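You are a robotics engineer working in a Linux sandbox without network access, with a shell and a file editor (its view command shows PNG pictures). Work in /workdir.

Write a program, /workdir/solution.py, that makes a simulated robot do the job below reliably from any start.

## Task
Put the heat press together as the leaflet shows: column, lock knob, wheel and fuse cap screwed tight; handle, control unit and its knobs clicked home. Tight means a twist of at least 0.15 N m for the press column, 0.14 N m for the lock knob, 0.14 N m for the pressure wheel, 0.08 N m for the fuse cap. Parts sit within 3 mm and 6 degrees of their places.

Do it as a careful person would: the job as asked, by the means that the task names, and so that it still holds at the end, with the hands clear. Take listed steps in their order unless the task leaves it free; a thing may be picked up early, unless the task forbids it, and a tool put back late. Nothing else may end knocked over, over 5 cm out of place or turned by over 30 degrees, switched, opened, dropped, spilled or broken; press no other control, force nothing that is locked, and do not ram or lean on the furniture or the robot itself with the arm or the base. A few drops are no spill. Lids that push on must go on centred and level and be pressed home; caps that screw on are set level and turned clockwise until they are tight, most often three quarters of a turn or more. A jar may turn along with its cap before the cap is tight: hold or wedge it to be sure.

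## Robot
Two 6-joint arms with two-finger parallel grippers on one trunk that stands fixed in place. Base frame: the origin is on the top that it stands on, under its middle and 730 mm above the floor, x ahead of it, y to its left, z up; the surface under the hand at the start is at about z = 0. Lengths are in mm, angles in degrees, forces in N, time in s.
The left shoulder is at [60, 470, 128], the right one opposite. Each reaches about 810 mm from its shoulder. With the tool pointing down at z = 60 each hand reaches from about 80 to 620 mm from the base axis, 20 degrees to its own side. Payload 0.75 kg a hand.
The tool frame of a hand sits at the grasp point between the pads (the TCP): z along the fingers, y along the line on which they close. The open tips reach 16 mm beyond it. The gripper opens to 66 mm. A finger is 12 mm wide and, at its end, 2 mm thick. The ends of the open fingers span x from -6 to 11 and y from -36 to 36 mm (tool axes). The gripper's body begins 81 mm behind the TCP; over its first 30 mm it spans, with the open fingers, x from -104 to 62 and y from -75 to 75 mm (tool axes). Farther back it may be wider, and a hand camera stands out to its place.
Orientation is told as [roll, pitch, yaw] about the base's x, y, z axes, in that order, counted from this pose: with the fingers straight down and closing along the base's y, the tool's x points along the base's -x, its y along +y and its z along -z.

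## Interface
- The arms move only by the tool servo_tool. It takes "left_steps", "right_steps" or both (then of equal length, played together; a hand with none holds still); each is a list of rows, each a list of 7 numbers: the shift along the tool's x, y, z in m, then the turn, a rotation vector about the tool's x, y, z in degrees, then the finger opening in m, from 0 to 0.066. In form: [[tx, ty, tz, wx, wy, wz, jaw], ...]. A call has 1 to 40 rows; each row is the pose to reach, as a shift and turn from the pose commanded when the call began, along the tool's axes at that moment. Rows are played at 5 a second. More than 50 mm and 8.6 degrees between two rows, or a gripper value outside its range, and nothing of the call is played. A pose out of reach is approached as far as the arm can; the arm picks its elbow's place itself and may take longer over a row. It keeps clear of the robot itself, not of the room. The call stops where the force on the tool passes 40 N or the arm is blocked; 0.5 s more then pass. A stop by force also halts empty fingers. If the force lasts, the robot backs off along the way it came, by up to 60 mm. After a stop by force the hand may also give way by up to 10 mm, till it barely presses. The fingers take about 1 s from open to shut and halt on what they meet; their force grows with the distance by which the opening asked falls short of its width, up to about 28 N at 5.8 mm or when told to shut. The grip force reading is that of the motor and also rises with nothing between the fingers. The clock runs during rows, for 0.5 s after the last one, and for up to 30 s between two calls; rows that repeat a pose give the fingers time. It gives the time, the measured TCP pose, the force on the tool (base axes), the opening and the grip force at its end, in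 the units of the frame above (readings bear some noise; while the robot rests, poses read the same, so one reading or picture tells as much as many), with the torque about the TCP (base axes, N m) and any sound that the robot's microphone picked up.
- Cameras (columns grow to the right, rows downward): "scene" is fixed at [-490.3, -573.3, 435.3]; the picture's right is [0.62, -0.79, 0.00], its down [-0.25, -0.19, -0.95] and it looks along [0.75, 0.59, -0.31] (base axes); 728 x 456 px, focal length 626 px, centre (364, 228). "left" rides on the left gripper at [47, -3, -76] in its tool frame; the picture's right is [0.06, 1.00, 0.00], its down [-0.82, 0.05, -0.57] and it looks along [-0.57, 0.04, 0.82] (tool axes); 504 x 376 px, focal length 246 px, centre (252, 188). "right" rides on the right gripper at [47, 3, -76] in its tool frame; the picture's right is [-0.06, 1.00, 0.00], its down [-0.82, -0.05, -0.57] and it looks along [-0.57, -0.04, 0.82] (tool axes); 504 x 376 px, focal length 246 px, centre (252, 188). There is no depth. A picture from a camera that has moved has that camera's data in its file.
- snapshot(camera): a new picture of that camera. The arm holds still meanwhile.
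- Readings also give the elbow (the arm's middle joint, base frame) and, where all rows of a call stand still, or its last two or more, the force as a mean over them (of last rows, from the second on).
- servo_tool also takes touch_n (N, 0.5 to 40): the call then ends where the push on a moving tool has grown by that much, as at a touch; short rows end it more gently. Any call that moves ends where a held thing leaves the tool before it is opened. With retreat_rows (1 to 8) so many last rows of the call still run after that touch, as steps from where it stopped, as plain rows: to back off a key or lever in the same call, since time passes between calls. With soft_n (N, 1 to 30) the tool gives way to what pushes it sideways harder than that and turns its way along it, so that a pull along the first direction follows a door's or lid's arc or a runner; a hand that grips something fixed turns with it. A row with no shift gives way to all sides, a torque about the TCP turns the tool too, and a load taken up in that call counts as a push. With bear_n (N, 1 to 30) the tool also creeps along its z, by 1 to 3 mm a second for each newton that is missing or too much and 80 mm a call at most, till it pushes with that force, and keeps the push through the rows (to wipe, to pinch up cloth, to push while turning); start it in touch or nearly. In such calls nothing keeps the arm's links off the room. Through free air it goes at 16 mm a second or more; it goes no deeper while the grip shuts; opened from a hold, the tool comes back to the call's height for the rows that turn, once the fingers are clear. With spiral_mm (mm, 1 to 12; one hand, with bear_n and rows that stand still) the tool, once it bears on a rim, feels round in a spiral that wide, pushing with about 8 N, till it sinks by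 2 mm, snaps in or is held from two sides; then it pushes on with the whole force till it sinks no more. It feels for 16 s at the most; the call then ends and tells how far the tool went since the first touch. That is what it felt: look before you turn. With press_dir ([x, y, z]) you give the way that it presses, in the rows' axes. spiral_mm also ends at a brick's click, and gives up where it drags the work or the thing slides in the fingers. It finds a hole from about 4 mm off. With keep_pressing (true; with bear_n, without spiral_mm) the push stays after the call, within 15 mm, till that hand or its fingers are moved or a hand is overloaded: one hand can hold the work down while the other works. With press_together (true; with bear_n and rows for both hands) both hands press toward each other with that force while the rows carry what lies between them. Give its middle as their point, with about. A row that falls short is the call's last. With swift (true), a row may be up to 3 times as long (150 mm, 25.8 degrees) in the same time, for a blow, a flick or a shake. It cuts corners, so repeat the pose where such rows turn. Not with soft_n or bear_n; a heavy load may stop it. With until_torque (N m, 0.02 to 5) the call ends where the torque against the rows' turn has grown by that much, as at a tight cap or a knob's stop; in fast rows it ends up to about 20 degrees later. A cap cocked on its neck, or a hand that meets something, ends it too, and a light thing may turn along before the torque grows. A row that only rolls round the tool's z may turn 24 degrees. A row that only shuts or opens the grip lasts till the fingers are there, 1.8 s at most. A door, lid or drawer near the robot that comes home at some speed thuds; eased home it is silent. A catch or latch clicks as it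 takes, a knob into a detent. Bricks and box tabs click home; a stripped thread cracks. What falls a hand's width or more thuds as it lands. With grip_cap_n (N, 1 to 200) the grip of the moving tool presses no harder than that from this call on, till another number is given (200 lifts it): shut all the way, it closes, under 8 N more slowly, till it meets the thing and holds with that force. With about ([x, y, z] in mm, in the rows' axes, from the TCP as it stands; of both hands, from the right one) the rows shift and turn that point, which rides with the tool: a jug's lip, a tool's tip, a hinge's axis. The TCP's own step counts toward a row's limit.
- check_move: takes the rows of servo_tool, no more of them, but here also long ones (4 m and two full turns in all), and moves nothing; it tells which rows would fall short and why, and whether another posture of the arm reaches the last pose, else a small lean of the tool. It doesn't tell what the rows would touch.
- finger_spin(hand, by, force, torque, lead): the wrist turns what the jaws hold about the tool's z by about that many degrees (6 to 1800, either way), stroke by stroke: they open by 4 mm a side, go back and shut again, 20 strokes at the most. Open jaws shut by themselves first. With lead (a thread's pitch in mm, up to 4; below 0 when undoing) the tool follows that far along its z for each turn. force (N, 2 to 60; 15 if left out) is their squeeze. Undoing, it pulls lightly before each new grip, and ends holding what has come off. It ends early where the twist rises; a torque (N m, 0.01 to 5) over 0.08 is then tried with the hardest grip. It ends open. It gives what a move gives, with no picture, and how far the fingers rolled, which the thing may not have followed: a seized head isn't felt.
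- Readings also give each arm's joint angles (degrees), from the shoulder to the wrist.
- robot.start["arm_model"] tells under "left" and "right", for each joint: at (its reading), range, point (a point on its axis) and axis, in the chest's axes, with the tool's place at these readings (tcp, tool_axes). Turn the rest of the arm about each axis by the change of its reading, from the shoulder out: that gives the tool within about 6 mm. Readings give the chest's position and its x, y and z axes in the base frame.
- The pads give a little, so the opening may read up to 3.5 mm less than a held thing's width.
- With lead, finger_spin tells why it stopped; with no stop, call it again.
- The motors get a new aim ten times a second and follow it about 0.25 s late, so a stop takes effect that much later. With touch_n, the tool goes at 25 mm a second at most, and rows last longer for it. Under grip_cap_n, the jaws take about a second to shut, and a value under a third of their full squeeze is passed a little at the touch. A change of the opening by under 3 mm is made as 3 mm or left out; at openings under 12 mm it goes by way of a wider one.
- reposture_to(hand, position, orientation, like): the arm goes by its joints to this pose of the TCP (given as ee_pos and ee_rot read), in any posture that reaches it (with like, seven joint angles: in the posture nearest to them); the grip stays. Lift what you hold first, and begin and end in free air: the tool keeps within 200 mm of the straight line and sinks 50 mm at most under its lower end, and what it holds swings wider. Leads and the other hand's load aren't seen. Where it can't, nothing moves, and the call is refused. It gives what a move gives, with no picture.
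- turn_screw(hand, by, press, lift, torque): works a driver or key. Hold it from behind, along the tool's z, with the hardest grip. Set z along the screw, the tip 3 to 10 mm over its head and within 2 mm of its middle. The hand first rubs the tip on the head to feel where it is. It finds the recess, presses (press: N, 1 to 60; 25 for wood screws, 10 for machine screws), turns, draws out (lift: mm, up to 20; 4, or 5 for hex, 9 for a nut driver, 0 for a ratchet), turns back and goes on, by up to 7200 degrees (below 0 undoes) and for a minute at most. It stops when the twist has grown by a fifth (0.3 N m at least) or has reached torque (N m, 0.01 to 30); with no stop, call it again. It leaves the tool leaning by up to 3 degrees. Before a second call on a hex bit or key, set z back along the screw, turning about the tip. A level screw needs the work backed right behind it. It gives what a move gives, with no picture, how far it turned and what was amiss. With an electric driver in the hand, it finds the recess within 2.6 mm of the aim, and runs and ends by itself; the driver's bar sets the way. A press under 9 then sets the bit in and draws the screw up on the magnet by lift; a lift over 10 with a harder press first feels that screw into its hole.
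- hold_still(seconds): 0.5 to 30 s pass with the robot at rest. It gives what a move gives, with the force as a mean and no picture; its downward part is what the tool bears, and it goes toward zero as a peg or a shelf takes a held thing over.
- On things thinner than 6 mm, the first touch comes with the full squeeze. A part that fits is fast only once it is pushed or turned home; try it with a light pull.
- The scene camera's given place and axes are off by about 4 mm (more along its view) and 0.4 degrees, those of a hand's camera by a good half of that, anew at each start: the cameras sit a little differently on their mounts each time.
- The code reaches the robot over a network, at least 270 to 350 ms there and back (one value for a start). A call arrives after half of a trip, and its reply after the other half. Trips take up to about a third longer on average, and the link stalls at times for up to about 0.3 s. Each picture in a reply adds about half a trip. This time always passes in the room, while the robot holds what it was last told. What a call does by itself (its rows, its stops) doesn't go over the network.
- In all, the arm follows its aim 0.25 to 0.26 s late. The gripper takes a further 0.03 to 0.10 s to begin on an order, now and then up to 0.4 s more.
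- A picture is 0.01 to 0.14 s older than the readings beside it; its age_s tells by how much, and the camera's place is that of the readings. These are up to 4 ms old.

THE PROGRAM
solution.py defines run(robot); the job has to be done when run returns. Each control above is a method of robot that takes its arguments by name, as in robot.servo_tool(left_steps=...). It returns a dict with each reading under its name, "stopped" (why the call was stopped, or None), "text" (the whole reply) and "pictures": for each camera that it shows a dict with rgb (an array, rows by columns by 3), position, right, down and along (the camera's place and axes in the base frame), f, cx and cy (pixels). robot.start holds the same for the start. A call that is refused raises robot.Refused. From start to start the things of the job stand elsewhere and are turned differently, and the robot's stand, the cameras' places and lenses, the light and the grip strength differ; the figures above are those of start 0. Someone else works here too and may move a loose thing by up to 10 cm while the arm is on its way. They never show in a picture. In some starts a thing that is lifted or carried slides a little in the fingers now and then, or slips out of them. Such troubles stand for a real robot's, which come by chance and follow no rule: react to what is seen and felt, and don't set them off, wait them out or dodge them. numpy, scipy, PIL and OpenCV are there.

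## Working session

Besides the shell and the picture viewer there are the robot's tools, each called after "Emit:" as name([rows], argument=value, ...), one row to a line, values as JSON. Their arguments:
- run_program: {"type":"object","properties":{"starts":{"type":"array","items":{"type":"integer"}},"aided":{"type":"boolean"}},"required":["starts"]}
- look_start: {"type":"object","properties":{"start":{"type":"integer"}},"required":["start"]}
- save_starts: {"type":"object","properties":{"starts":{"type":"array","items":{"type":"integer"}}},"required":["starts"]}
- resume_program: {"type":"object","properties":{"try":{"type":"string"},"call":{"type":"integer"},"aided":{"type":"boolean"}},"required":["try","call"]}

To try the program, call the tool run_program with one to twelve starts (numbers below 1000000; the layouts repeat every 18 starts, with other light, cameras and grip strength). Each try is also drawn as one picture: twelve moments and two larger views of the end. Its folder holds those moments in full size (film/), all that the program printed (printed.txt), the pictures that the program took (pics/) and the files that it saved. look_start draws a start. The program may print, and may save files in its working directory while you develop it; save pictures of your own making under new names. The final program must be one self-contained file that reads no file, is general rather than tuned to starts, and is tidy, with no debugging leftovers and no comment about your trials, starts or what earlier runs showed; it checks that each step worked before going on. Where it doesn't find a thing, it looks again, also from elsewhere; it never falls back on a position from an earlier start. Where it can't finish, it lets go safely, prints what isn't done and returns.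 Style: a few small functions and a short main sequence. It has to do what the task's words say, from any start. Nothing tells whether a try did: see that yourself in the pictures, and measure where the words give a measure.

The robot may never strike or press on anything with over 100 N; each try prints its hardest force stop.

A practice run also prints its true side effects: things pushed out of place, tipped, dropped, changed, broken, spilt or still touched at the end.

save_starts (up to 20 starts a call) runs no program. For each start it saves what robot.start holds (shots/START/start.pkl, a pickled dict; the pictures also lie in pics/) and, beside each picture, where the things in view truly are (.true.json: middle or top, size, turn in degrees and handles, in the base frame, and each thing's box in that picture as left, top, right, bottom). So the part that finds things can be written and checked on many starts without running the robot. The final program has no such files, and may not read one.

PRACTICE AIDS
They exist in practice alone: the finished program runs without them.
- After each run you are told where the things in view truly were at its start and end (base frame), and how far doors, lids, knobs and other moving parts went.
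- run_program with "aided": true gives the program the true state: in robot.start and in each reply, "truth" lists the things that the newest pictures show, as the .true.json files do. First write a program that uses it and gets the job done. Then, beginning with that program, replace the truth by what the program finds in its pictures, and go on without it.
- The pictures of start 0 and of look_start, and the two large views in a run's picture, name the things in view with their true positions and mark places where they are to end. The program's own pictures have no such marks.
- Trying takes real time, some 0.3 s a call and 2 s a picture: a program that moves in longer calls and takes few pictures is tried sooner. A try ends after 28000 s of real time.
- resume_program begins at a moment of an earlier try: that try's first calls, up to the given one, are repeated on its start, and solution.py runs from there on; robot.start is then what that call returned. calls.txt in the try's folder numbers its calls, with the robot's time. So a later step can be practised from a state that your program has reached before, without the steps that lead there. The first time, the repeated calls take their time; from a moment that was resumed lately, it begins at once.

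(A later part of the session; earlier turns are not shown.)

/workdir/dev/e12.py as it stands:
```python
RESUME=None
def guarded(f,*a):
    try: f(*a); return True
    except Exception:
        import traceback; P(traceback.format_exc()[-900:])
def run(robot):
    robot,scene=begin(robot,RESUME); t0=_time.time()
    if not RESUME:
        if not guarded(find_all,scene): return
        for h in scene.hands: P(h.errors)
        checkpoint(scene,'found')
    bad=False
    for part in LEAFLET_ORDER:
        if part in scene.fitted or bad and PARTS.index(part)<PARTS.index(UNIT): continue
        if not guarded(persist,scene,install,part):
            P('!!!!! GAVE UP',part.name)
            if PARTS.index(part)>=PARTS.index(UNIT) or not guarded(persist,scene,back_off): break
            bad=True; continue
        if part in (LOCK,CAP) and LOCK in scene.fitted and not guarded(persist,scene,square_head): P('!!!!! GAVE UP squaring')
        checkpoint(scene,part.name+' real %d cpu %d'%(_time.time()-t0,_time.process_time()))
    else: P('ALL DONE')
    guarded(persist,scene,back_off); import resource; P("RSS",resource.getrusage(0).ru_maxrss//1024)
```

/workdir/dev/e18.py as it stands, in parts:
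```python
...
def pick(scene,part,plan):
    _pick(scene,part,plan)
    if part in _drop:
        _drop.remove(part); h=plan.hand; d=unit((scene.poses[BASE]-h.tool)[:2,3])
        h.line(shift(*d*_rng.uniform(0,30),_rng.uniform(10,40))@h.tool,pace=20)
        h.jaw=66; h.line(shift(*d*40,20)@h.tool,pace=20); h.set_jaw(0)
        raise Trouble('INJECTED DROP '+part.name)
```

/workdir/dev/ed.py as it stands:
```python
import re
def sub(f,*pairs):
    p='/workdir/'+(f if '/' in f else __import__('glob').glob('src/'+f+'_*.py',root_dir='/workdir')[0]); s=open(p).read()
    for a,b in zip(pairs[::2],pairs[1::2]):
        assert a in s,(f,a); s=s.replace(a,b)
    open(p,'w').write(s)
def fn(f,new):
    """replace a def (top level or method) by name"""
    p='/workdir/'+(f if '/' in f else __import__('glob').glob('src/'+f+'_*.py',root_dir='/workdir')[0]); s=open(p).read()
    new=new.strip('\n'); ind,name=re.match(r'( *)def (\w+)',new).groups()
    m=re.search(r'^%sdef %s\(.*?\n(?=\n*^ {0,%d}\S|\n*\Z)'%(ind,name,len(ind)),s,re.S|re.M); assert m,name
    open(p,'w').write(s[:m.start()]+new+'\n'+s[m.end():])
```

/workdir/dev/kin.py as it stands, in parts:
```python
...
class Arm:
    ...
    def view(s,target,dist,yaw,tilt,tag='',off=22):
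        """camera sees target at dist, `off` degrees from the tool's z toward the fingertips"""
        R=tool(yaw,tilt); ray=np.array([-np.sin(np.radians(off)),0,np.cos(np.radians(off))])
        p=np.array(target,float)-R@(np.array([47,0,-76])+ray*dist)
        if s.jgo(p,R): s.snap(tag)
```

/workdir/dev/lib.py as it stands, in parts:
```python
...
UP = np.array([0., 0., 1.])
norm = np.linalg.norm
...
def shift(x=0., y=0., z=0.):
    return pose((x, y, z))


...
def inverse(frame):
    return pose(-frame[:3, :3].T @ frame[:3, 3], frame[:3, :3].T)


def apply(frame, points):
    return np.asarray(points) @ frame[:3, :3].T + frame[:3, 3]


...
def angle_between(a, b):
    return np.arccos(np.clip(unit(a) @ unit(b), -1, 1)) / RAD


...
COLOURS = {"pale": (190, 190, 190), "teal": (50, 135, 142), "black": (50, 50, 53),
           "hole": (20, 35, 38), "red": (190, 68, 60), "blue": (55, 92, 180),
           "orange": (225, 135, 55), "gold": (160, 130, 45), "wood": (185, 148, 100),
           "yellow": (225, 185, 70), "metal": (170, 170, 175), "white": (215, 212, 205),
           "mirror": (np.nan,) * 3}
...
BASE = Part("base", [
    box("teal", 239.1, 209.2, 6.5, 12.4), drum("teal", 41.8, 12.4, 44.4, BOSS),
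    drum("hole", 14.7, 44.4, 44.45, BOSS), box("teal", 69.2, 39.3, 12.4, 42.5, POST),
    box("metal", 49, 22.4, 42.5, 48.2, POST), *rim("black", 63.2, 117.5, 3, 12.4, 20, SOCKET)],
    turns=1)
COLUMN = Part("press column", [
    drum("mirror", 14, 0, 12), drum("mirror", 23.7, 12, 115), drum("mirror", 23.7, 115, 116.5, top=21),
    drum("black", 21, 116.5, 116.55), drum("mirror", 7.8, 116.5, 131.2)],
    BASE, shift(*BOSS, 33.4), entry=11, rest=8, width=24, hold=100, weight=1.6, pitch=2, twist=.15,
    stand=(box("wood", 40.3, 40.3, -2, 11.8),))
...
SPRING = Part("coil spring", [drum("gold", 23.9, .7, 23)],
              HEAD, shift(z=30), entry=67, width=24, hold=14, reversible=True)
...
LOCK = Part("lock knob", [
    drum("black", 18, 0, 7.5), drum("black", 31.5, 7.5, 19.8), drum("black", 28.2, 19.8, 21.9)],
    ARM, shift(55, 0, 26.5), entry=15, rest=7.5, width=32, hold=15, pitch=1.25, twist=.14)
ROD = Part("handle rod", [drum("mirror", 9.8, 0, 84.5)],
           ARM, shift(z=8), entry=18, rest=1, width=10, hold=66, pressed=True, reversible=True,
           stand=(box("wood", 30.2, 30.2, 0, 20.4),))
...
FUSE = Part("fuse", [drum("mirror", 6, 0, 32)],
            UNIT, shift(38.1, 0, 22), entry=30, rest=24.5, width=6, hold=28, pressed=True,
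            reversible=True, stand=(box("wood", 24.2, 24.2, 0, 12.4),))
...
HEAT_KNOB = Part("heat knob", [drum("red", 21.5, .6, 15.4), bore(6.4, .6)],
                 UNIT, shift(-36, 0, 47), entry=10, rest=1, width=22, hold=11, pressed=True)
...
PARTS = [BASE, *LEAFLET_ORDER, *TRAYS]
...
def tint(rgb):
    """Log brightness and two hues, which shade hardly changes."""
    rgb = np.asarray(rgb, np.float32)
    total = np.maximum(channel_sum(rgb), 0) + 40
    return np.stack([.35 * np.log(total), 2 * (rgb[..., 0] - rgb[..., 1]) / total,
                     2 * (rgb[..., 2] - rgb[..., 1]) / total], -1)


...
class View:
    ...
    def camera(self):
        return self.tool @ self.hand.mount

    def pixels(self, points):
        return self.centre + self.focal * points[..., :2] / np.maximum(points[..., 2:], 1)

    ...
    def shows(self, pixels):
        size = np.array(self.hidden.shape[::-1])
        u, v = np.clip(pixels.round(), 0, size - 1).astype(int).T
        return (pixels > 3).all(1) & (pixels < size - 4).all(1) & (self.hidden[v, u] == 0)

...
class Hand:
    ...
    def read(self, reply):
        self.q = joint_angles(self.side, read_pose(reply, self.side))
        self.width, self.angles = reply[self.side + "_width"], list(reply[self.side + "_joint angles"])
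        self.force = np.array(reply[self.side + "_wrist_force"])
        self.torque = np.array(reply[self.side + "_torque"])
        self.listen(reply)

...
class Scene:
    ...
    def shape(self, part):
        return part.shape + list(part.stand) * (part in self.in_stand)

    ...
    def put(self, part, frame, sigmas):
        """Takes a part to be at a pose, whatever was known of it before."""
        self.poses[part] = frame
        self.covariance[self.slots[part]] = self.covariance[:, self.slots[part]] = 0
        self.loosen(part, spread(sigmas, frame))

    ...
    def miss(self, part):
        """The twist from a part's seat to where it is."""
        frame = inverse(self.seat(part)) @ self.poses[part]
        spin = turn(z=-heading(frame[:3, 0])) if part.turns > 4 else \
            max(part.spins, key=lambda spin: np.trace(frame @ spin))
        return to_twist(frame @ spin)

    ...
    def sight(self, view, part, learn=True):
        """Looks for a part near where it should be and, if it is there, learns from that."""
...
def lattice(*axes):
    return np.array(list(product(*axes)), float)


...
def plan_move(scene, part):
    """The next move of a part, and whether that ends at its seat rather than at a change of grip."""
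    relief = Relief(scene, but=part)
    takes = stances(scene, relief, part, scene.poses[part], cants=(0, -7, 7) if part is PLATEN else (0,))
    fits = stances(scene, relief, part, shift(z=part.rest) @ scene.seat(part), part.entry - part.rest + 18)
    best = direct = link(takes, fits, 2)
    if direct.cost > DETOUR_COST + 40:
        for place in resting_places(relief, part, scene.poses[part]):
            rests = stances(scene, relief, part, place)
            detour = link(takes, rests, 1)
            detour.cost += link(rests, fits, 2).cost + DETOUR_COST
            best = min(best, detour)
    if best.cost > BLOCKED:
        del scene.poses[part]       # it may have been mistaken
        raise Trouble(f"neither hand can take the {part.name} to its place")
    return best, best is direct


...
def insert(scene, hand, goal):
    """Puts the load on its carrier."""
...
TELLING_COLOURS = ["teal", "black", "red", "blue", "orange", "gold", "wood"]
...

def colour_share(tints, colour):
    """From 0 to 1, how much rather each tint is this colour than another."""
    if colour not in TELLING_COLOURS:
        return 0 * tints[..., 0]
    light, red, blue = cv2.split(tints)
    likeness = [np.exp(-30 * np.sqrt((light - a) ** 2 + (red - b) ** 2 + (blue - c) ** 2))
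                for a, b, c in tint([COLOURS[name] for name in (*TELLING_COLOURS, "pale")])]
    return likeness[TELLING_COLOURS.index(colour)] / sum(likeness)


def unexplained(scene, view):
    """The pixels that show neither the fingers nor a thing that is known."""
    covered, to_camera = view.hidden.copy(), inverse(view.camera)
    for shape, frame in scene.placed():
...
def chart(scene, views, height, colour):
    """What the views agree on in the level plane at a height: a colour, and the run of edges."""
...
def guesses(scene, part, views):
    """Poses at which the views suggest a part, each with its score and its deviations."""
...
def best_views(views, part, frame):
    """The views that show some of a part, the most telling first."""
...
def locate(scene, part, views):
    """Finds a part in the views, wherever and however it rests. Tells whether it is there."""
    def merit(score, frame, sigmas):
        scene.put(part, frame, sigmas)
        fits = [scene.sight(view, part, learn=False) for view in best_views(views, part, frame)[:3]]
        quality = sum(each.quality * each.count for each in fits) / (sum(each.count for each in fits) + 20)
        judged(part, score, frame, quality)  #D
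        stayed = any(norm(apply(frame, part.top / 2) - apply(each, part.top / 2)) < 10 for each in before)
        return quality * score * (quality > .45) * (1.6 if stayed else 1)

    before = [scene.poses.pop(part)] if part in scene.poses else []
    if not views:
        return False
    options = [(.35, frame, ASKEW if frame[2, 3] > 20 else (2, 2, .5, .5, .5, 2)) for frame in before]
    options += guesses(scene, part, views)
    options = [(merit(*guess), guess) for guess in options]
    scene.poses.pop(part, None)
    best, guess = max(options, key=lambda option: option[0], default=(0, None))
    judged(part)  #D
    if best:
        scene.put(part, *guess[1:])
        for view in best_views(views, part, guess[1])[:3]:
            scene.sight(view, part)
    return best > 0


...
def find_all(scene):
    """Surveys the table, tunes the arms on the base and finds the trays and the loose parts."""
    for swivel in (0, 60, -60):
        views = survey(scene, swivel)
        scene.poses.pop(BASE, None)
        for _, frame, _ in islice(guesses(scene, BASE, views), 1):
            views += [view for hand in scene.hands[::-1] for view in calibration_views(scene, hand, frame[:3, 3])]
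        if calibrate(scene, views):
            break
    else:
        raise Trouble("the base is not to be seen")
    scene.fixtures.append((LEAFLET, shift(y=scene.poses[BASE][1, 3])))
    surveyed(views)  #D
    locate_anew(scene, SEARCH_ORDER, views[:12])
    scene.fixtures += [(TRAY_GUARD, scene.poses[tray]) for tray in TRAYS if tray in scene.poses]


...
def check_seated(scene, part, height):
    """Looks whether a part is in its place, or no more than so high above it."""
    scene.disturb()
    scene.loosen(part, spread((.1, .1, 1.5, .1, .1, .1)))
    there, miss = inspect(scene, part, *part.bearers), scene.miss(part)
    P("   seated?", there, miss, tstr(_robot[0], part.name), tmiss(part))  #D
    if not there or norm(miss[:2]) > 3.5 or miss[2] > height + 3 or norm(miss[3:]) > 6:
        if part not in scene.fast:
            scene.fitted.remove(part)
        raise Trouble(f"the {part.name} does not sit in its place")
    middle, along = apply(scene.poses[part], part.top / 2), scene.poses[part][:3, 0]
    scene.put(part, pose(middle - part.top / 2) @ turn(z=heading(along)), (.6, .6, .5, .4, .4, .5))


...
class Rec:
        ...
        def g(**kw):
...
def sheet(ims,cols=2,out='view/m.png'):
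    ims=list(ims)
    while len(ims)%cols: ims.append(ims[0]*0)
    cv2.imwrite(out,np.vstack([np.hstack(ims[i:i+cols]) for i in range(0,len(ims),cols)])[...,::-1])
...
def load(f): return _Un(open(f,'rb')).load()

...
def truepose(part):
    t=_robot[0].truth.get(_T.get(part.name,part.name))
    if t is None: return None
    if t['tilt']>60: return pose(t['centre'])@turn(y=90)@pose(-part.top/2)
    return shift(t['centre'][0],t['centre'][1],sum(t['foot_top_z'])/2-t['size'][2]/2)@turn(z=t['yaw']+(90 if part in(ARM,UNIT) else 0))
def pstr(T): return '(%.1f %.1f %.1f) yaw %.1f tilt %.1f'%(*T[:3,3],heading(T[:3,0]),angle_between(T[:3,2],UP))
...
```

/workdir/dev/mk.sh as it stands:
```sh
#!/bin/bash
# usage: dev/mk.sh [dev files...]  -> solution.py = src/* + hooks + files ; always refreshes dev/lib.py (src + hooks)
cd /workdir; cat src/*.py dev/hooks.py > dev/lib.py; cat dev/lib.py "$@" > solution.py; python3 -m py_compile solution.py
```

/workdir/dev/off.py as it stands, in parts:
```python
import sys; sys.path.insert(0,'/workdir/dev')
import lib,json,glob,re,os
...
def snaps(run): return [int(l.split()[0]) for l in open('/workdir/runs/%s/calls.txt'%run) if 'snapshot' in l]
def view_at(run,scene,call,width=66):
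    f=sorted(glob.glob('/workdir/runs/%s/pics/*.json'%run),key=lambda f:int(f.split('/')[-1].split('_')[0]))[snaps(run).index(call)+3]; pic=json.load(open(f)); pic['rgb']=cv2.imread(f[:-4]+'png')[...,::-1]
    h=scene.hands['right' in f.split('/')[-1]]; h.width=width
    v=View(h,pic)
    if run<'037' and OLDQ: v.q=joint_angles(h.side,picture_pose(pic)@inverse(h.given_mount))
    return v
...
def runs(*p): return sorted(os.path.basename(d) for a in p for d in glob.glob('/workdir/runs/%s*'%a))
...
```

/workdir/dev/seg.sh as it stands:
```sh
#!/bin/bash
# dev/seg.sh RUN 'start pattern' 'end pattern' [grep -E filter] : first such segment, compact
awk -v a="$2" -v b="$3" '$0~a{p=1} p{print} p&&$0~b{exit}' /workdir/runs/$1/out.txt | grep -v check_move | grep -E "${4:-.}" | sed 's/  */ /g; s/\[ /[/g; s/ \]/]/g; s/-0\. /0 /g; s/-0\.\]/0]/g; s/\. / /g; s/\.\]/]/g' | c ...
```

```bash
cd /workdir; for r in runs/045*; do echo "== ${r: -2}: $(grep '!!!!!' $r/out.txt | cut -c7- | sed 's/TROUBLE //; s/INJECTED //; s/neither hand can take the/NOPLAN/; s/ to its place//; s/is not to be seen/UNSEEN/; s/the //g' | tr '\n' ';')"; done
```

```text
== 36: 64 DROP press column;163 NOPLAN press column;223 press column is not where it was;234 press column is not where it was;254 press column is not where it was;GAVE UP press column;338 DROP fuse;548 DROP fuse cap;
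== 37: 755 DROP handle rod;806 NOPLAN handle rod;852 NOPLAN handle rod;955 handle rod does not sit in its place;1001 NOPLAN handle rod;GAVE UP handle rod;1109 DROP fuse;1154 NOPLAN fuse;1195 NOPLAN fuse;1247 fingers missed fuse;1262 NOPLAN fuse;GAVE UP fuse;
== 38: 67 DROP press column;174 NOPLAN press column;232 NOPLAN press column;290 NOPLAN press column;367 NOPLAN press column;GAVE UP press column;389 DROP control unit;409 control unit is not between fingers;585 DROP heat knob;
== 39: 185 DROP spacer tube;279 DROP lower platen;409 DROP heater head;465 DROP coil spring;695 DROP lock knob;831 lock knob does not go into its place;933 lock knob does not go into its place;1036 lock knob does not go into its place;1138 lock knob does not go into its place;GAVE UP lock knob;1228 DROP fuse;1362 NOPLAN fuse;1406 fuse is not where it was;1441 fuse is not where it was;1476 fuse is not where it was;GAVE UP fuse;
== 40: 66 DROP press column;104 press column is not where it was;125 NOPLAN press column;189 press column is not where it was;210 NOPLAN press column;GAVE UP press column;294 DROP fuse;518 DROP fuse cap;
== 41: 740 DROP handle rod;773 handle rod is not where it was;817 fingers missed handle rod;850 handle rod is not where it was;882 handle rod is not where it was;GAVE UP handle rod;963 DROP fuse;996 fuse is not where it was;1029 fuse is not where it was;1070 fingers missed fuse;1112 fingers missed fuse;GAVE UP fuse;
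== 42: 69 DROP press column;87 NOPLAN press column;152 press column is not where it was;220 press column is not where it was;285 press column is not where it was;GAVE UP press column;305 DROP control unit;437 fuse does not go home;534 DROP heat knob;618 heat knob does not go into its place;692 heat knob does not sit in its place;771 heat knob does not go into its place;864 heat knob does not go into its place;GAVE UP heat knob;
== 43: 260 DROP spacer tube;356 DROP lower platen;452 DROP heater head;509 DROP coil spring;619 coil spring UNSEEN;729 coil spring UNSEEN;839 coil spring UNSEEN;954 coil spring UNSEEN;GAVE UP coil spring;1019 DROP fuse;1039 fuse is not where it was;
== 45: 725 DROP handle rod;1061 handle grip does not go home;1070 handle grip does not sit in its place;1138 handle grip does not go home;1171 handle grip does not go home;1180 handle grip does not sit in its place;GAVE UP handle grip;1241 DROP fuse;1351 fuse does not go home;1391 fuse does not go home;1445 DROP time knob;
== 52: 66 DROP press column;119 NOPLAN press column;199 press column is not where it was;226 NOPLAN press column;294 press column is not where it was;GAVE UP press column;356 DROP fuse;462 fuse is not where it was;486 fuse is not where it was;510 fuse is not where it was;534 fuse is not where it was;GAVE UP fuse;
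```

```bash
cd /workdir; dev/seg.sh 045_start45 'DROP handle rod' 'TROUBLE 1070' '####\|peck\|push\|home\|seated\|heard\|TROUB\|press\|stopped\|see handle rod\|load' 210 | tail -70
```

```text
(no output)
```

```bash
cd /workdir; cat dev/seg.sh; cat > dev/g.sh <<'E'
#!/bin/bash
# dev/g.sh RUN from to keep-pattern [width]
sed -n "/$2/,/$3/p" /workdir/runs/$1/out.txt | grep -E "$4" | sed 's/  */ /g; s/\[ /[/g; s/\. / /g; s/\.\]/]/g' | cut -c1-${5:-170}
E
chmod +x dev/g.sh; dev/g.sh 045_start45 'DROP handle rod' 'TROUBLE 1070' '####|peck|push|home|seated|heard|TROUB|  press |stopped|load' | tail -50
```

```text
#!/bin/bash
# dev/seg.sh RUN 'start pattern' 'end pattern' [grep -E filter] : first such segment, compact
awk -v a="$2" -v b="$3" '$0~a{p=1} p{print} p&&$0~b{exit}' /workdir/runs/$1/out.txt | grep -v check_move | grep -E "${4:-.}" | sed 's/  */ /g; s/\[ /[/g; s/ \]/]/g; s/-0\. /0 /g; s/-0\.\]/0]/g; s/\. / /g; s/\.\]/]/g' | cut -c1-${5:-150}
!!!!! TROUBLE 725 INJECTED DROP handle rod
##### handle rod right cost 493 lean 50 True
 762 load handle rod q0.85 n92 d[0.4 0.7 0 0.4 -0.3 0.1] err [3.3 7.4 0.8] tilt 90/90.2
 764 load handle rod q0.94 n93 d[0.1 -0.3 -0 -0 -0.1 -0 ] err [2.3 6.9 0.9] tilt 180/0.4
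 peck 0 stuck at 17.1 [1.62 2.08 18.13] [-1.1 -0.7 10.2]
 783 load handle rod q0.90 n99 d[-0.4 -0.5 0 -0.4 0.3 -0.2] err [2.9 8.2 0.9] tilt 177/0.2
 peck 1 stuck at 14.7 [1.49 4.25 15.68] [-1.5 -3.9 -1.9]
 793 load handle rod q0.85 n87 d[-11.9 -0.4 0.2 -0.3 10.1 -0.1] err [1.8 6.4 -2.6] tilt 174/8.1
 [804 servo_tool t=1875.5] the right tool went since the first touch: [1.6, -6.1, -11.2] / stopped in row 10 (right hand): it sank and bears again, or is held from two si
 peck 2 stuck at -3.4 [-0.22 -0.66 -2.36] [0.7 0.9 5.5]
 [809 servo_tool t=1883.8] heard: snap
 push [-0 -0 -4] [0.2 0.2 5.2] [0.36 -1.94 -0.81]
 seated? True [0.93 -1.95 -4.17 -0.38 0.44 -0 ] handle rod [358.0, 106.0, 175.0] yaw -40.0 tilt 180 z [132.0, 217.0] TRUE miss [-42.2 0 42.5]
##### handle grip right cost 321 lean 90 [148.57 -94.79 13.42]
 892 load handle grip q0.78 n88 d[-0.1 -0.1 -0.1 -0.3 -0.2 0.1] err [2.9 6.6 0.3] tilt 86/89.7
 894 load handle grip q0.79 n85 d[-0.7 -0.6 0.1 -0.1 0.1 0.2] err [2.7 7.2 0.8] tilt 86/89.6
##### handle grip right cost 110 lean 60 True
 1002 load handle grip q0.84 n76 d[0.2 0.1 0.3 0 -0.6 0 ] err [2.3 7 -0.2] tilt 86/89.1
 1004 load handle grip q0.96 n71 d[0.6 -0 0.2 0 -1.8 -0 ] err [2.2 6.4 0.9] tilt 3/1.5
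 peck 0 stuck at 2.8 [0.77 1.02 3.83] [1.9 4.2 10.7]
 push [-0 -0 -4] [3.1 9.3 12.3] [0.19 0.04 7.61]
 push [-0.08 -0.13 -7 ] [2.8 10.6 14.9] [0.11 -1.79 7.69]
 push [0.73 1.5 -10 ] [3.9 10.6 19.6] [-0.17 -2.5 7.76]
 push [1.89 3.79 -13 ] [-1.4 -0.4 17.3] [-0.4 -3.03 7.74]
 push [3.29 6.51 -16 ] [3.6 10.8 25.5] [-0.5 -3.73 7.64]
 push [4.92 9.71 -19 ] [2.6 7.2 26.3] [-0.56 -3.92 7.53]
 push [6.54 12.86 -22 ] [3.6 9.5 30.3] [-0.54 -4.02 7.34]
 push [8.06 15.21 -25 ] [3 10.1 31.8] [-0.4 -3.97 6.44]
 push [9.4 16.73 -25 ] [0 7.7 30.5] [-0.27 -4.52 5.29]
 push [10.84 16.73 -25 ] [-1.8 17.3 35.3] [0.26 -4.58 4.41]
 push [12.04 16.73 -25 ] [-7 13.5 33.9] [0.78 -4.86 4.01]
 push [13.1 16.73 -28 ] [-10.7 12.6 32.5] [1.24 -5.48 2.89]
 [1030 servo_tool t=2118.2] stopped in row 3 (right hand): the force on the tool passed its limit at 40 N (the readings are from after the stop); the commanded pose is no
 seated? True [-0.75 0.07 3.82 -0.25 0.17 0 ] handle grip [358.0, 104.0, 220.0] yaw 178.0 tilt 0 z [197.0, 243.0] TRUE miss [-22.8 0 22 ]
 press left lean 10
 push [-0 -0 -4] [6.8 -10.5 20.1] [0.1 1.3 9.33]
 push [0.2 -0.37 -4 ] [7 -9.6 20.6] [0.2 1.3 9.33]
 push [0.37 -0.69 -7 ] [4.6 -5.7 18.8] [-0.01 1.16 9.23]
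 push [0.54 -0.98 -10 ] [4.5 -4.9 23.2] [-0.23 1.68 9.23]
 push [0.84 -1.44 -13 ] [5.7 -6.8 25.9] [-0.02 1.36 9.23]
 push [1.02 -1.73 -16 ] [1.5 -1.9 24 ] [-0.2 2.07 9.22]
 push [1.34 -2.23 -19 ] [-3.7 4.5 18.9] [-0.51 2.3 9.22]
 push [1.74 -2.82 -22 ] [5 -3.7 33.6] [-0.4 1.77 9.22]
 [1058 servo_tool t=2183.3] stopped in row 5 (left hand): the force on the tool passed its limit at 40 N (the readings are from after the stop); the commanded pose is now
 home False 5.797572101235545
!!!!! TROUBLE 1061 the handle grip does not go home
 seated? True [-0.08 0.4 4.1 -0.35 0.41 0 ] handle grip [358.0, 104.0, 220.0] yaw 178.0 tilt 3 z [197.0, 244.0] TRUE miss [-22.8 0 22.5]
!!!!! TROUBLE 1070 the handle grip does not sit in its place
```

```bash
cd /workdir && for r in runs/044* runs/045_start45; do echo "${r: -2}: $(awk '/^#####/{p=$2" "$3} /heard:/{match($0,/heard: [a-z, ]*/); printf "%s=%s; ", p, substr($0,RSTART+7,RLENGTH-7)}' $r/out.txt | sed 's/handle //g; s/control //g; s/ knob//g')"; done; dev/g.sh 045_start45 'TROUBLE 725' '764 load' 'locate|####|width' 200
```

```text
54: rod=snap; grip=snap; unit=snap; time=snap; heat=snap; 
55: rod=snap; grip=snap; unit=snap; time=snap; heat=snap; 
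56: rod=snap; grip=snap; unit=snap; time=snap; heat=snap; 
59: rod=snap; grip=snap; unit=snap; time=snap; heat=snap; 
62: rod=snap; grip=snap; unit=snap; time=snap; heat=snap; fuse cap=pop; fuse cap=snap; 
63: rod=snap; grip=snap; unit=snap; time=snap; heat=snap; 
65: rod=snap; grip=snap; unit=snap; time=snap; heat=snap; 
68: rod=snap; grip=snap; unit=snap; time=snap; heat=snap; 
70: unit=snap; time=snap; heat=snap; 
71: rod=snap; grip=snap; unit=snap; time=snap; heat=snap; 
45: rod=snap; unit=snap; time=snap; heat=snap; 
 731 locate handle rod: 0.31 s0.41 q0.76 (456 -242) L90 | 0.14 s0.32 q0.43 (406 -52) L0 | 0.08 s0.26 q0.31 (456 -232) U0
##### handle rod right cost 493 lean 50 True
 width 8.6
```

```bash
cd /workdir && python3 - <<'E'
import sys; sys.path.insert(0,'/workdir/dev')
from ed import *
sub('j','''    middle, along = apply(scene.poses[part], part.top / 2), scene.poses[part][:3, 0]
''','''    middle, along = apply(scene.poses[part], part.top / 2), scene.poses[part][:3, 0]
    middle[2] -= miss[2] if part in scene.fast else min(miss[2], 0)
''')
E
dev/mk.sh dev/e12.py; cat > dev/drops.py <<'E'
import sys; sys.path.insert(0,'/workdir/dev')
from off import *
def drops(*p):
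    for run in runs(*p):
        L=open('runs/%s/out.txt'%run).read().split('\n')
        for i,l in enumerate(L):
            if 'INJECTED DROP' in l:
                part=next(p for p in PARTS if l.endswith(p.name))
                yield run,part,int(l.split()[2]),[m for m in L[i:] if ' locate %s:'%part.name in m]
def truth_at(run,n):
    while not os.path.exists('runs/%s/ck/%d.pkl'%(run,n)): n-=1
    sc,tr,_=load('runs/%s/ck/%d.pkl'%(run,n)); lib._robot[0]=type('R',(),dict(truth=tr,n=n)); B=truepose(BASE); B[2,3]=0
    return sc,tr,sc.poses[BASE]@inverse(B)
if __name__=='__main__':
  for run,part,n,ls in drops(*sys.argv[1:]):
    sc,tr,G=truth_at(run,int(ls[min(1,len(ls)-1)].split()[0]) if int(ls[min(1,len(ls)-1)].split()[0])<n+40 else int(ls[0].split()[0])+3); t=tr[part.name]
    print(run[-2:],part.name,n,'TRUE',apply(G,t['centre']).round(),'tilt',t['tilt'],'|',ls[0].split(':')[1][:100])
E
python3 dev/drops.py 045
```

```text
36 press column 64 TRUE [526. 324.  20.] tilt 100 |  0.11 s0.26 q0.41 (362 156) L-81 | 0.09 s0.26 q0.36 (370 108) L-81 | 0.09 s0.26 q0.36 (374 86) L-81
36 fuse 338 TRUE [ 358. -275.    8.] tilt 90 |  0.17 s0.37 q0.45 (356 -276) L65 | 0.00 s0.35 q0.00 (357 -221) U13 | 0.00 s0.32 q0.00 (538 -620) L0
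36 fuse cap 548 TRUE [ 434. -207.   12.] tilt 0 |  0.61 s0.80 q0.77 (434 -206) U0 | 0.21 s0.48 q0.43 (430 -202) L135 | 0.20 s0.48 q0.42 (430 -202) L-4
37 handle rod 755 TRUE [ 413. -202.   10.] tilt 90 |  0.07 s0.23 q0.30 (380 -104) L155 | 0.06 s0.27 q0.22 (428 -252) U0 | 0.02 s0.21 q0.11 (464 -102) L75
37 fuse 1109 TRUE [ 380. -236.   21.] tilt 0 |  0.16 s0.37 q0.42 (300 58) L169 | 0.15 s0.36 q0.41 (336 52) L169 | 0.08 s0.38 q0.20 (322 130) U0
38 press column 67 TRUE [455. 241.  85.] tilt 0 |  0.07 s0.35 q0.21 (430 209) U-30 | 0.06 s0.18 q0.34 (404 124) L102 | 0.06 s0.26 q0.22 (360 218) U0
38 control unit 389 TRUE [ 418. -152.   34.] tilt 0 |  0.32 s0.37 q0.87 (416 -150) U3 | 0.18 s0.37 q0.49 (416 -150) U-177 | 0.15 s0.25 q0.58 (410 -152) L9
38 heat knob 585 TRUE [ 314. -139.   13.] tilt 0 |  1.06 s1.50 q0.71 (314 -140) U0 | 0.24 s0.79 q0.31 (314 -140) L15 | 0.22 s0.79 q0.28 (314 -140) L-16
39 spacer tube 185 TRUE [290. 380.  45.] tilt 0 |  1.09 s1.46 q0.74 (292 382) U0 | 0.09 s0.27 q0.33 (382 234) L5 | 0.09 s0.34 q0.25 (298 394) L150
39 lower platen 279 TRUE [156. 307.  10.] tilt 0 |  0.28 s0.32 q0.89 (156 308) U93 | 0.20 s0.35 q0.58 (250 172) U93 | 0.19 s0.36 q0.53 (278 208) U3
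39 heater head 409 TRUE [386. 479.  54.] tilt 0 |  1.05 s1.19 q0.89 (388 478) U90 | 0.10 s0.35 q0.29 (383 440) U-90 | 0.09 s0.32 q0.28 (424 470) L-0
39 coil spring 465 TRUE [216. 333.  18.] tilt 0 |  0.47 s0.88 q0.54 (218 334) U0 | 0.20 s0.51 q0.39 (212 334) L78 | 0.00 s0.35 q0.00 (244 295) U-89
39 lock knob 695 TRUE [ 162. -181.   13.] tilt 180 |  0.39 s0.57 q0.68 (156 -182) U0 | 0.21 s0.48 q0.44 (154 -182) L0 | 0.15 s0.48 q0.32 (154 -182) L180
39 fuse 1228 TRUE [ 341. -185.    8.] tilt 90 |  0.04 s0.24 q0.15 (466 -216) L117 | 0.00 s0.35 q0.00 (367 -187) U29 | 0.00 s0.36 q0.00 (340 -186) L5
40 press column 66 TRUE [506. 192.  11.] tilt 90 |  0.20 s0.36 q0.56 (400 194) L-171 | 0.17 s0.36 q0.49 (400 194) L9 | 0.13 s0.35 q0.37 (484 166) L-84
40 fuse 294 TRUE [ 377. -257.   21.] tilt 0 |  0.23 s0.42 q0.55 (380 -258) U0 | 0.14 s0.38 q0.37 (474 4) L13 | 0.12 s0.37 q0.34 (444 -328) L0
40 fuse cap 518 TRUE [ 420. -160.   12.] tilt 0 |  0.83 s1.11 q0.75 (422 -158) U0 | 0.24 s0.59 q0.41 (416 -162) L30 | 0.24 s0.59 q0.41 (416 -162) L-15
41 handle rod 740 TRUE [ 446. -260.    9.] tilt 90 |  0.23 s0.40 q0.58 (326 -84) L160 | 0.23 s0.40 q0.57 (444 -260) L90 | 0.17 s0.41 q0.43 (390 -50) L70
41 fuse 963 TRUE [ 378. -327.   32.] tilt 0 |  0.20 s0.39 q0.51 (454 -240) L91 | 0.08 s0.24 q0.32 (434 -334) L117 | 0.00 s0.35 q0.00 (372 -289) U1
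42 press column 69 TRUE [508. 193.  11.] tilt 90 |  0.14 s0.26 q0.54 (494 206) L87 | 0.12 s0.26 q0.46 (494 206) L-93 | 0.08 s0.27 q0.29 (412 244) L0
42 control unit 305 TRUE [ 420. -113.   34.] tilt 0 |  0.40 s0.46 q0.87 (422 -114) U-6 | 0.24 s0.46 q0.52 (422 -114) U174 | 0.11 s0.23 q0.49 (418 -114) L8
42 heat knob 534 TRUE [ 373. -125.   13.] tilt 180 |  1.00 s1.40 q0.72 (378 -126) U0 | 0.20 s0.70 q0.28 (378 -126) L105 | 0.19 s0.70 q0.27 (378 -126) L-7
43 spacer tube 260 TRUE [147. 244.  18.] tilt 90 |  0.63 s0.81 q0.78 (146 244) L165 | 0.06 s0.44 q0.14 (120 240) U0 | 0.04 s0.45 q0.09 (118 256) U0
43 lower platen 356 TRUE [228. 385.  15.] tilt 0 |  0.49 s0.58 q0.86 (230 382) U90 | 0.20 s0.35 q0.57 (286 390) U90 | 0.15 s0.28 q0.52 (206 336) L180
43 heater head 452 TRUE [394. 374.  53.] tilt 0 |  1.06 s1.23 q0.86 (394 372) U90 | 0.14 s0.45 q0.31 (370 144) L-74 | 0.10 s0.35 q0.30 (430 378) L-0
43 coil spring 509 TRUE [319. 281.  17.] tilt 90 |  0.20 s0.44 q0.45 (320 278) L65 | 0.13 s0.55 q0.23 (320 276) U0 | 0.00 s0.35 q0.00 (312 211) U-46
43 fuse 1019 TRUE [ 465. -294.    8.] tilt 90 |  0.20 s0.32 q0.63 (384 -296) L91 | 0.07 s0.35 q0.20 (376 -287) U30 | 0.03 s0.26 q0.10 (378 -276) U0
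45 handle rod 725 TRUE [ 461. -243.   10.] tilt 90 |  0.31 s0.41 q0.76 (456 -242) L90 | 0.14 s0.32 q0.43 (406 -52) L0 | 0.08 s0.26 q0.31 (456 -232) U0
45 fuse 1241 TRUE [ 400. -300.    8.] tilt 90 |  0.28 s0.38 q0.76 (396 -300) L104 | 0.16 s0.37 q0.42 (370 -52) L0 | 0.11 s0.37 q0.29 (252 -36) L0
45 time knob 1445 TRUE [ 329. -263.   13.] tilt 0 |  1.09 s1.52 q0.72 (324 -264) U0 | 0.26 s0.80 q0.33 (324 -264) L180 | 0.26 s0.80 q0.32 (324 -264) L0
52 press column 66 TRUE [462. 188.  84.] tilt 0 |  0.09 s0.24 q0.38 (392 84) L-66 | 0.07 s0.24 q0.29 (392 84) L114 | 0.07 s0.24 q0.29 (372 74) L-69
52 fuse 356 TRUE [ 381. -342.    8.] tilt 90 |  0.07 s0.35 q0.19 (374 -324) U15 | 0.06 s0.34 q0.18 (382 -350) U0 | 0.00 s0.35 q0.00 (384 -342) L91
```

```bash
cd /workdir && cat > dev/dropview.py <<'E'
import sys; sys.path.insert(0,'/workdir/dev')
from drops import *
def views_after(run,n,upto,sc=None):
    vs=[]
    for s in snaps(run):
        if n<s<=upto:
            s2=load('runs/%s/ck/%d.pkl'%(run,s-1))[0]; sc=sc or s2
            for a,b in zip(sc.hands,s2.hands): a.q=b.q
            vs.append(view_at(run,sc,s))
    return sc,vs
def case(run,part,n,ls):
    m=int(ls[0].split()[0]); _,tr,G=truth_at(run,m+3); t=tr[part.name]; sc,vs=views_after(run,n,m)
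    B=truepose(BASE); return sc,vs,np.array(t['centre'])+(sc.poses[BASE]-B)[:3,3]*(1,1,0),t
if __name__=='__main__':
  ims=[]
  for run,part,n,ls in drops('045'):
    if part not in (COLUMN,ROD,FUSE,SPRING,LOCK,HEAT_KNOB): continue
    sc,vs,c,t=case(run,part,n,ls)
    v=max(vs,key=lambda v:v.shows(v.pixels(apply(inverse(v.camera),c+lattice((-15,15),(-15,15),[0])))).sum()); p=apply(inverse(v.camera),c); u=v.pixels(p); h=max(part.size.max()*.7,30)*v.focal/p[2]
    im=cv2.warpAffine(np.clip(v.image,0,255).astype(np.uint8),np.array([[110/h,0,110-u[0]*110/h],[0,110/h,110-u[1]*110/h]]),(220,220),flags=cv2.INTER_CUBIC)
    cv2.putText(im,run[-2:]+' '+part.name,(2,10),0,.4,(255,0,0)); ims.append((PARTS.index(part),im))
  sheet([i for _,i in sorted(ims,key=lambda x:x[0])],7)
E
python3 dev/dropview.py
```

```text
(no output)
```

View /workdir/view/m.png

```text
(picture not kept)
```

```bash
cd /workdir && python3 - <<'E'
import sys; sys.path.insert(0,'/workdir/dev')
from ed import *
fn('i','''
def colour_share(tints, colour):
    """From 0 to 1, how much rather each tint is this colour than another."""
    light, red, blue = cv2.split(tints)
    if colour == "mirror":      # it has no colour, but it stands out from the ground
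        grey = (200 * light - 240).clip(0, 255).astype(np.uint8)
        return np.tanh(cv2.absdiff(grey, cv2.medianBlur(grey, 31)) / np.float32(10)) ** 2
    if colour not in TELLING_COLOURS:
        return 0 * light
    likeness = [np.exp(-30 * np.sqrt((light - a) ** 2 + (red - b) ** 2 + (blue - c) ** 2))
                for a, b, c in tint([COLOURS[name] for name in (*TELLING_COLOURS, "pale")])]
    return likeness[TELLING_COLOURS.index(colour)] / sum(likeness)
''')
sub('i','''    options += guesses(scene, part, views)
''','''    options += [(.35, shift(z=height) @ frame, (.3 + height / 2,) * 2 + (.5, 1, 1, 1)) for shape, frame in scene.fixtures
                if shape is part.stand for height in (0, shape[0].upper[0, 2])]
    options += guesses(scene, part, views)
''')
E
dev/mk.sh dev/e12.py; cat > dev/dropbench.py <<'E'
import sys; sys.path.insert(0,'/workdir/dev')
from dropview import *
J=[]; lib.judged=lambda part,s=None,f=None,q=None: s is not None and J.append((q*s,s,q,f))
names=sys.argv[2:]
for run,part,n,ls in drops(sys.argv[1]):
    if part.name.split()[-1] not in names: continue
    sc,vs,c,t=case(run,part,n,ls); J.clear(); sc.fallen={part}; ok=locate(sc,part,vs); T=sc.poses.get(part)
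    print(run[-2:],part.name[-6:],'tilt',t['tilt'],'ERR %.0f tilt %.0f'%(norm(apply(T,part.top/2)-c),angle_between(T[:3,2],UP)) if ok else 'UNSEEN',
      ' | '.join('s%.2f q%.2f d%.0f t%.0f'%(s,q,norm(apply(T,part.top/2)-c),angle_between(T[:3,2],UP)) for m,s,q,T in sorted(J,key=lambda j:-j[0])[:3]+[min(J,key=lambda j:norm(apply(j[3],part.top/2)-c))]),flush=True)
E
python3 dev/dropbench.py 045 column rod fuse
```

```text
36 column tilt 100 UNSEEN s0.27 q0.40 d115 t90 | s0.25 q0.43 d216 t90 | s0.31 q0.35 d249 t90 | s0.27 q0.40 d115 t90
36 fuse tilt 90 UNSEEN s0.53 q0.39 d3 t90 | s0.36 q0.32 d103 t90 | s0.49 q0.06 d45 t0 | s0.53 q0.39 d3 t90
37 le rod tilt 90 ERR 2 tilt 90 s0.56 q0.74 d2 t90 | s0.49 q0.40 d111 t0 | s0.47 q0.30 d135 t0 | s0.56 q0.74 d2 t90
37 fuse tilt 0 UNSEEN s0.53 q0.41 d306 t90 | s0.54 q0.27 d289 t90 | s0.79 q0.17 d371 t0 | s0.57 q0.11 d23 t0
38 column tilt 0 UNSEEN s0.27 q0.45 d135 t90 | s0.44 q0.24 d178 t0 | s0.27 q0.38 d135 t90 | s0.35 q0.24 d43 t0
39 fuse tilt 90 UNSEEN s0.57 q0.20 d145 t0 | s0.54 q0.19 d114 t0 | s0.39 q0.21 d268 t90 | s0.58 q0.00 d3 t90
40 column tilt 90 ERR 8 tilt 87 s0.50 q0.55 d16 t90 | s0.43 q0.57 d108 t90 | s0.50 q0.46 d16 t90 | s0.50 q0.46 d16 t90
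40 fuse tilt 0 ERR 1 tilt 0 s0.65 q0.55 d1 t0 | s0.59 q0.34 d97 t90 | s0.64 q0.07 d128 t0 | s0.65 q0.55 d1 t0
41 le rod tilt 90 ERR 250 tilt 89 s0.74 q0.57 d251 t90 | s0.66 q0.39 d292 t90 | s0.68 q0.36 d304 t90 | s0.35 q0.06 d45 t0
41 fuse tilt 0 ERR 120 tilt 90 s0.57 q0.65 d114 t90 | s0.59 q0.22 d56 t0 | s0.40 q0.29 d123 t90 | s0.35 q0.00 d40 t0
42 column tilt 90 ERR 11 tilt 92 s0.47 q0.51 d12 t90 | s0.47 q0.49 d12 t90 | s0.35 q0.33 d108 t90 | s0.47 q0.49 d12 t90
43 fuse tilt 90 ERR 1 tilt 90 s0.43 q0.63 d1 t90 | s0.35 q0.20 d17 t0 | s0.49 q0.12 d88 t0 | s0.43 q0.63 d1 t90
45 le rod tilt 90 ERR 3 tilt 89 s0.56 q0.75 d5 t90 | s0.47 q0.30 d40 t0 | s0.45 q0.29 d125 t90 | s0.56 q0.75 d5 t90
45 fuse tilt 90 UNSEEN s0.57 q0.42 d250 t90 | s0.53 q0.44 d261 t90 | s0.52 q0.10 d213 t0 | s0.35 q0.00 d36 t0
52 column tilt 0 UNSEEN s0.37 q0.40 d147 t90 | s0.37 q0.28 d147 t90 | s0.49 q0.17 d100 t0 | s0.35 q0.13 d42 t0
52 fuse tilt 90 UNSEEN s0.42 q0.39 d22 t0 | s0.62 q0.17 d17 t0 | s0.43 q0.24 d133 t0 | s0.54 q0.00 d3 t90
```

```bash
cd /workdir && cat > /tmp/t5.py <<'E'
import sys; sys.path.insert(0,'/workdir/dev')
from dropview import *
ims=[]
for run,part,n,ls in drops('045'):
    if (run[-2:],part) not in [('41',ROD),('45',FUSE),('39',FUSE),('52',FUSE),('42',COLUMN)]: continue
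    sc,vs,c,t=case(run,part,n,ls); sc.poses.pop(part,None)
    L=chart(sc,vs,c[2]+2,'mirror'); im=np.dstack([L[0],np.hypot(L[1],L[2]),0*L[0]]).clip(0,1)*255; im=im.astype(np.uint8).copy()
    cv2.circle(im,(int((c[0]+40)/2),int((c[1]+620)/2)),25,(0,100,255)); ims.append(im[100:520])
    if part is FUSE:
        for s,f,sg in guesses(sc,part,vs):
            if norm(apply(f,part.top/2)-c)<6:
                sc.put(part,f,sg); print(run,[(r.quality,r.count) for r in [sc.sight(v,part,learn=False) for v in vs]],len(best_views(vs,part,f)),f[:3,3]); sc.poses.pop(part)
sheet(ims,5)
E
python3 /tmp/t5.py
```

```text
045_start39 [(0.0, 0), (0.0, 0)] 2 [ 330.15 -198.61    8.14]
045_start52 [(0.0, 0), (0.0, 0)] 2 [ 384.28 -358.      8.79]
```

View /workdir/view/m.png

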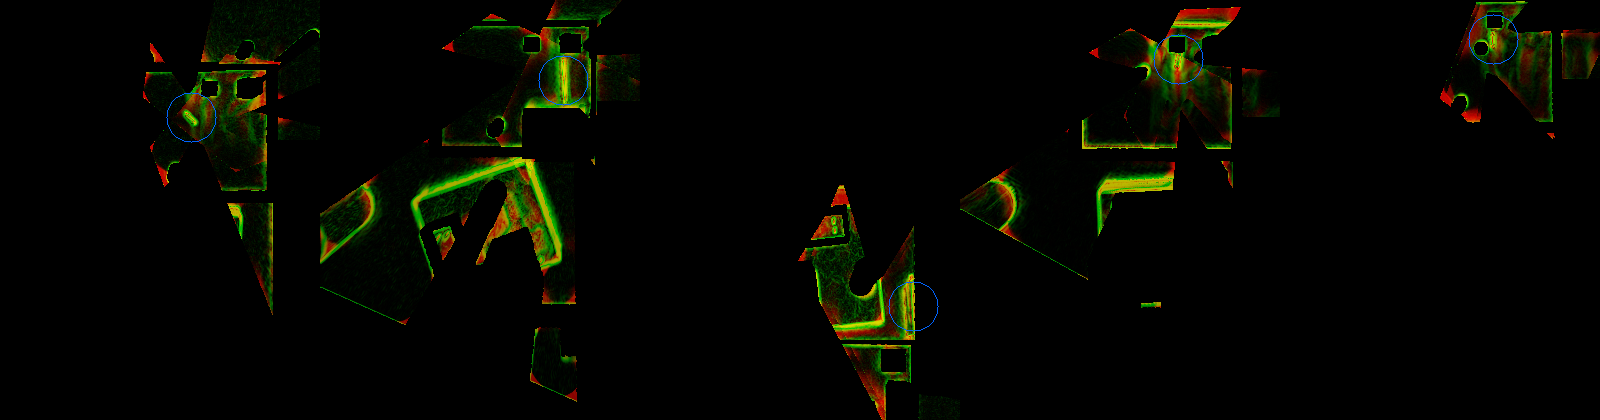

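```bash
cd /workdir && cat > /tmp/t6.py <<'E'
import sys; sys.path.insert(0,'/workdir/dev')
from dropview import *
vo=lib.visible_outline
def vo2(view,shape,frame,others,gap=3):
    o=vo(view,shape,frame,others,gap); print('   ',len(o.points),len(vo(view,shape,frame,[]).points),(view.camera@frame)[:3,3]); return o
for run,part,n,ls in drops('045'):
    if (run[-2:],part) not in [('39',FUSE),('52',FUSE)]: continue
    sc,vs,c,t=case(run,part,n,ls); sc.poses.pop(part,None)
    for s,f,sg in list(guesses(sc,part,vs)):
        if norm(apply(f,part.top/2)-c)<6:
            lib.visible_outline=vo2; sc.put(part,f,sg); print(run,sg,[(r.quality,r.count) for r in [sc.sight(v,part,learn=False) for v in vs]],[pstr(v.camera) for v in vs]); sc.poses.pop(part)
E
python3 /tmp/t6.py
```

```text
    43 43 [ 330.15 -198.61    8.14]
    43 43 [ 330.15 -198.61    8.14]
    6 42 [ 330.9  -197.05    3.05]
    44 44 [ 330.15 -198.61    8.14]
    43 43 [ 329.47 -197.78    7.36]
    4 42 [ 329.67 -198.17    2.01]
045_start39 (3, 3, 0.4, 0.2, 0.2, 4) [(0.0, 0), (0.0, 0)] ['(336.0 -217.1 159.3) yaw 129.4 tilt 144.7', '(339.3 -154.2 158.6) yaw 38.9 tilt 144.9']
    40 40 [ 384.28 -358.      8.79]
    40 40 [ 384.9  -357.11    9.66]
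    5 38 [ 386.6  -356.92    2.46]
    42 42 [ 384.28 -358.      8.79]
    43 43 [ 384.6  -357.19    9.1 ]
    5 41 [ 383.97 -357.64    2.49]
045_start52 (3, 3, 0.4, 0.2, 0.2, 4) [(0.0, 0), (0.0, 0)] ['(336.0 -341.7 158.8) yaw 111.0 tilt 144.7', '(380.0 -321.4 166.1) yaw 111.6 tilt 164.5']
```

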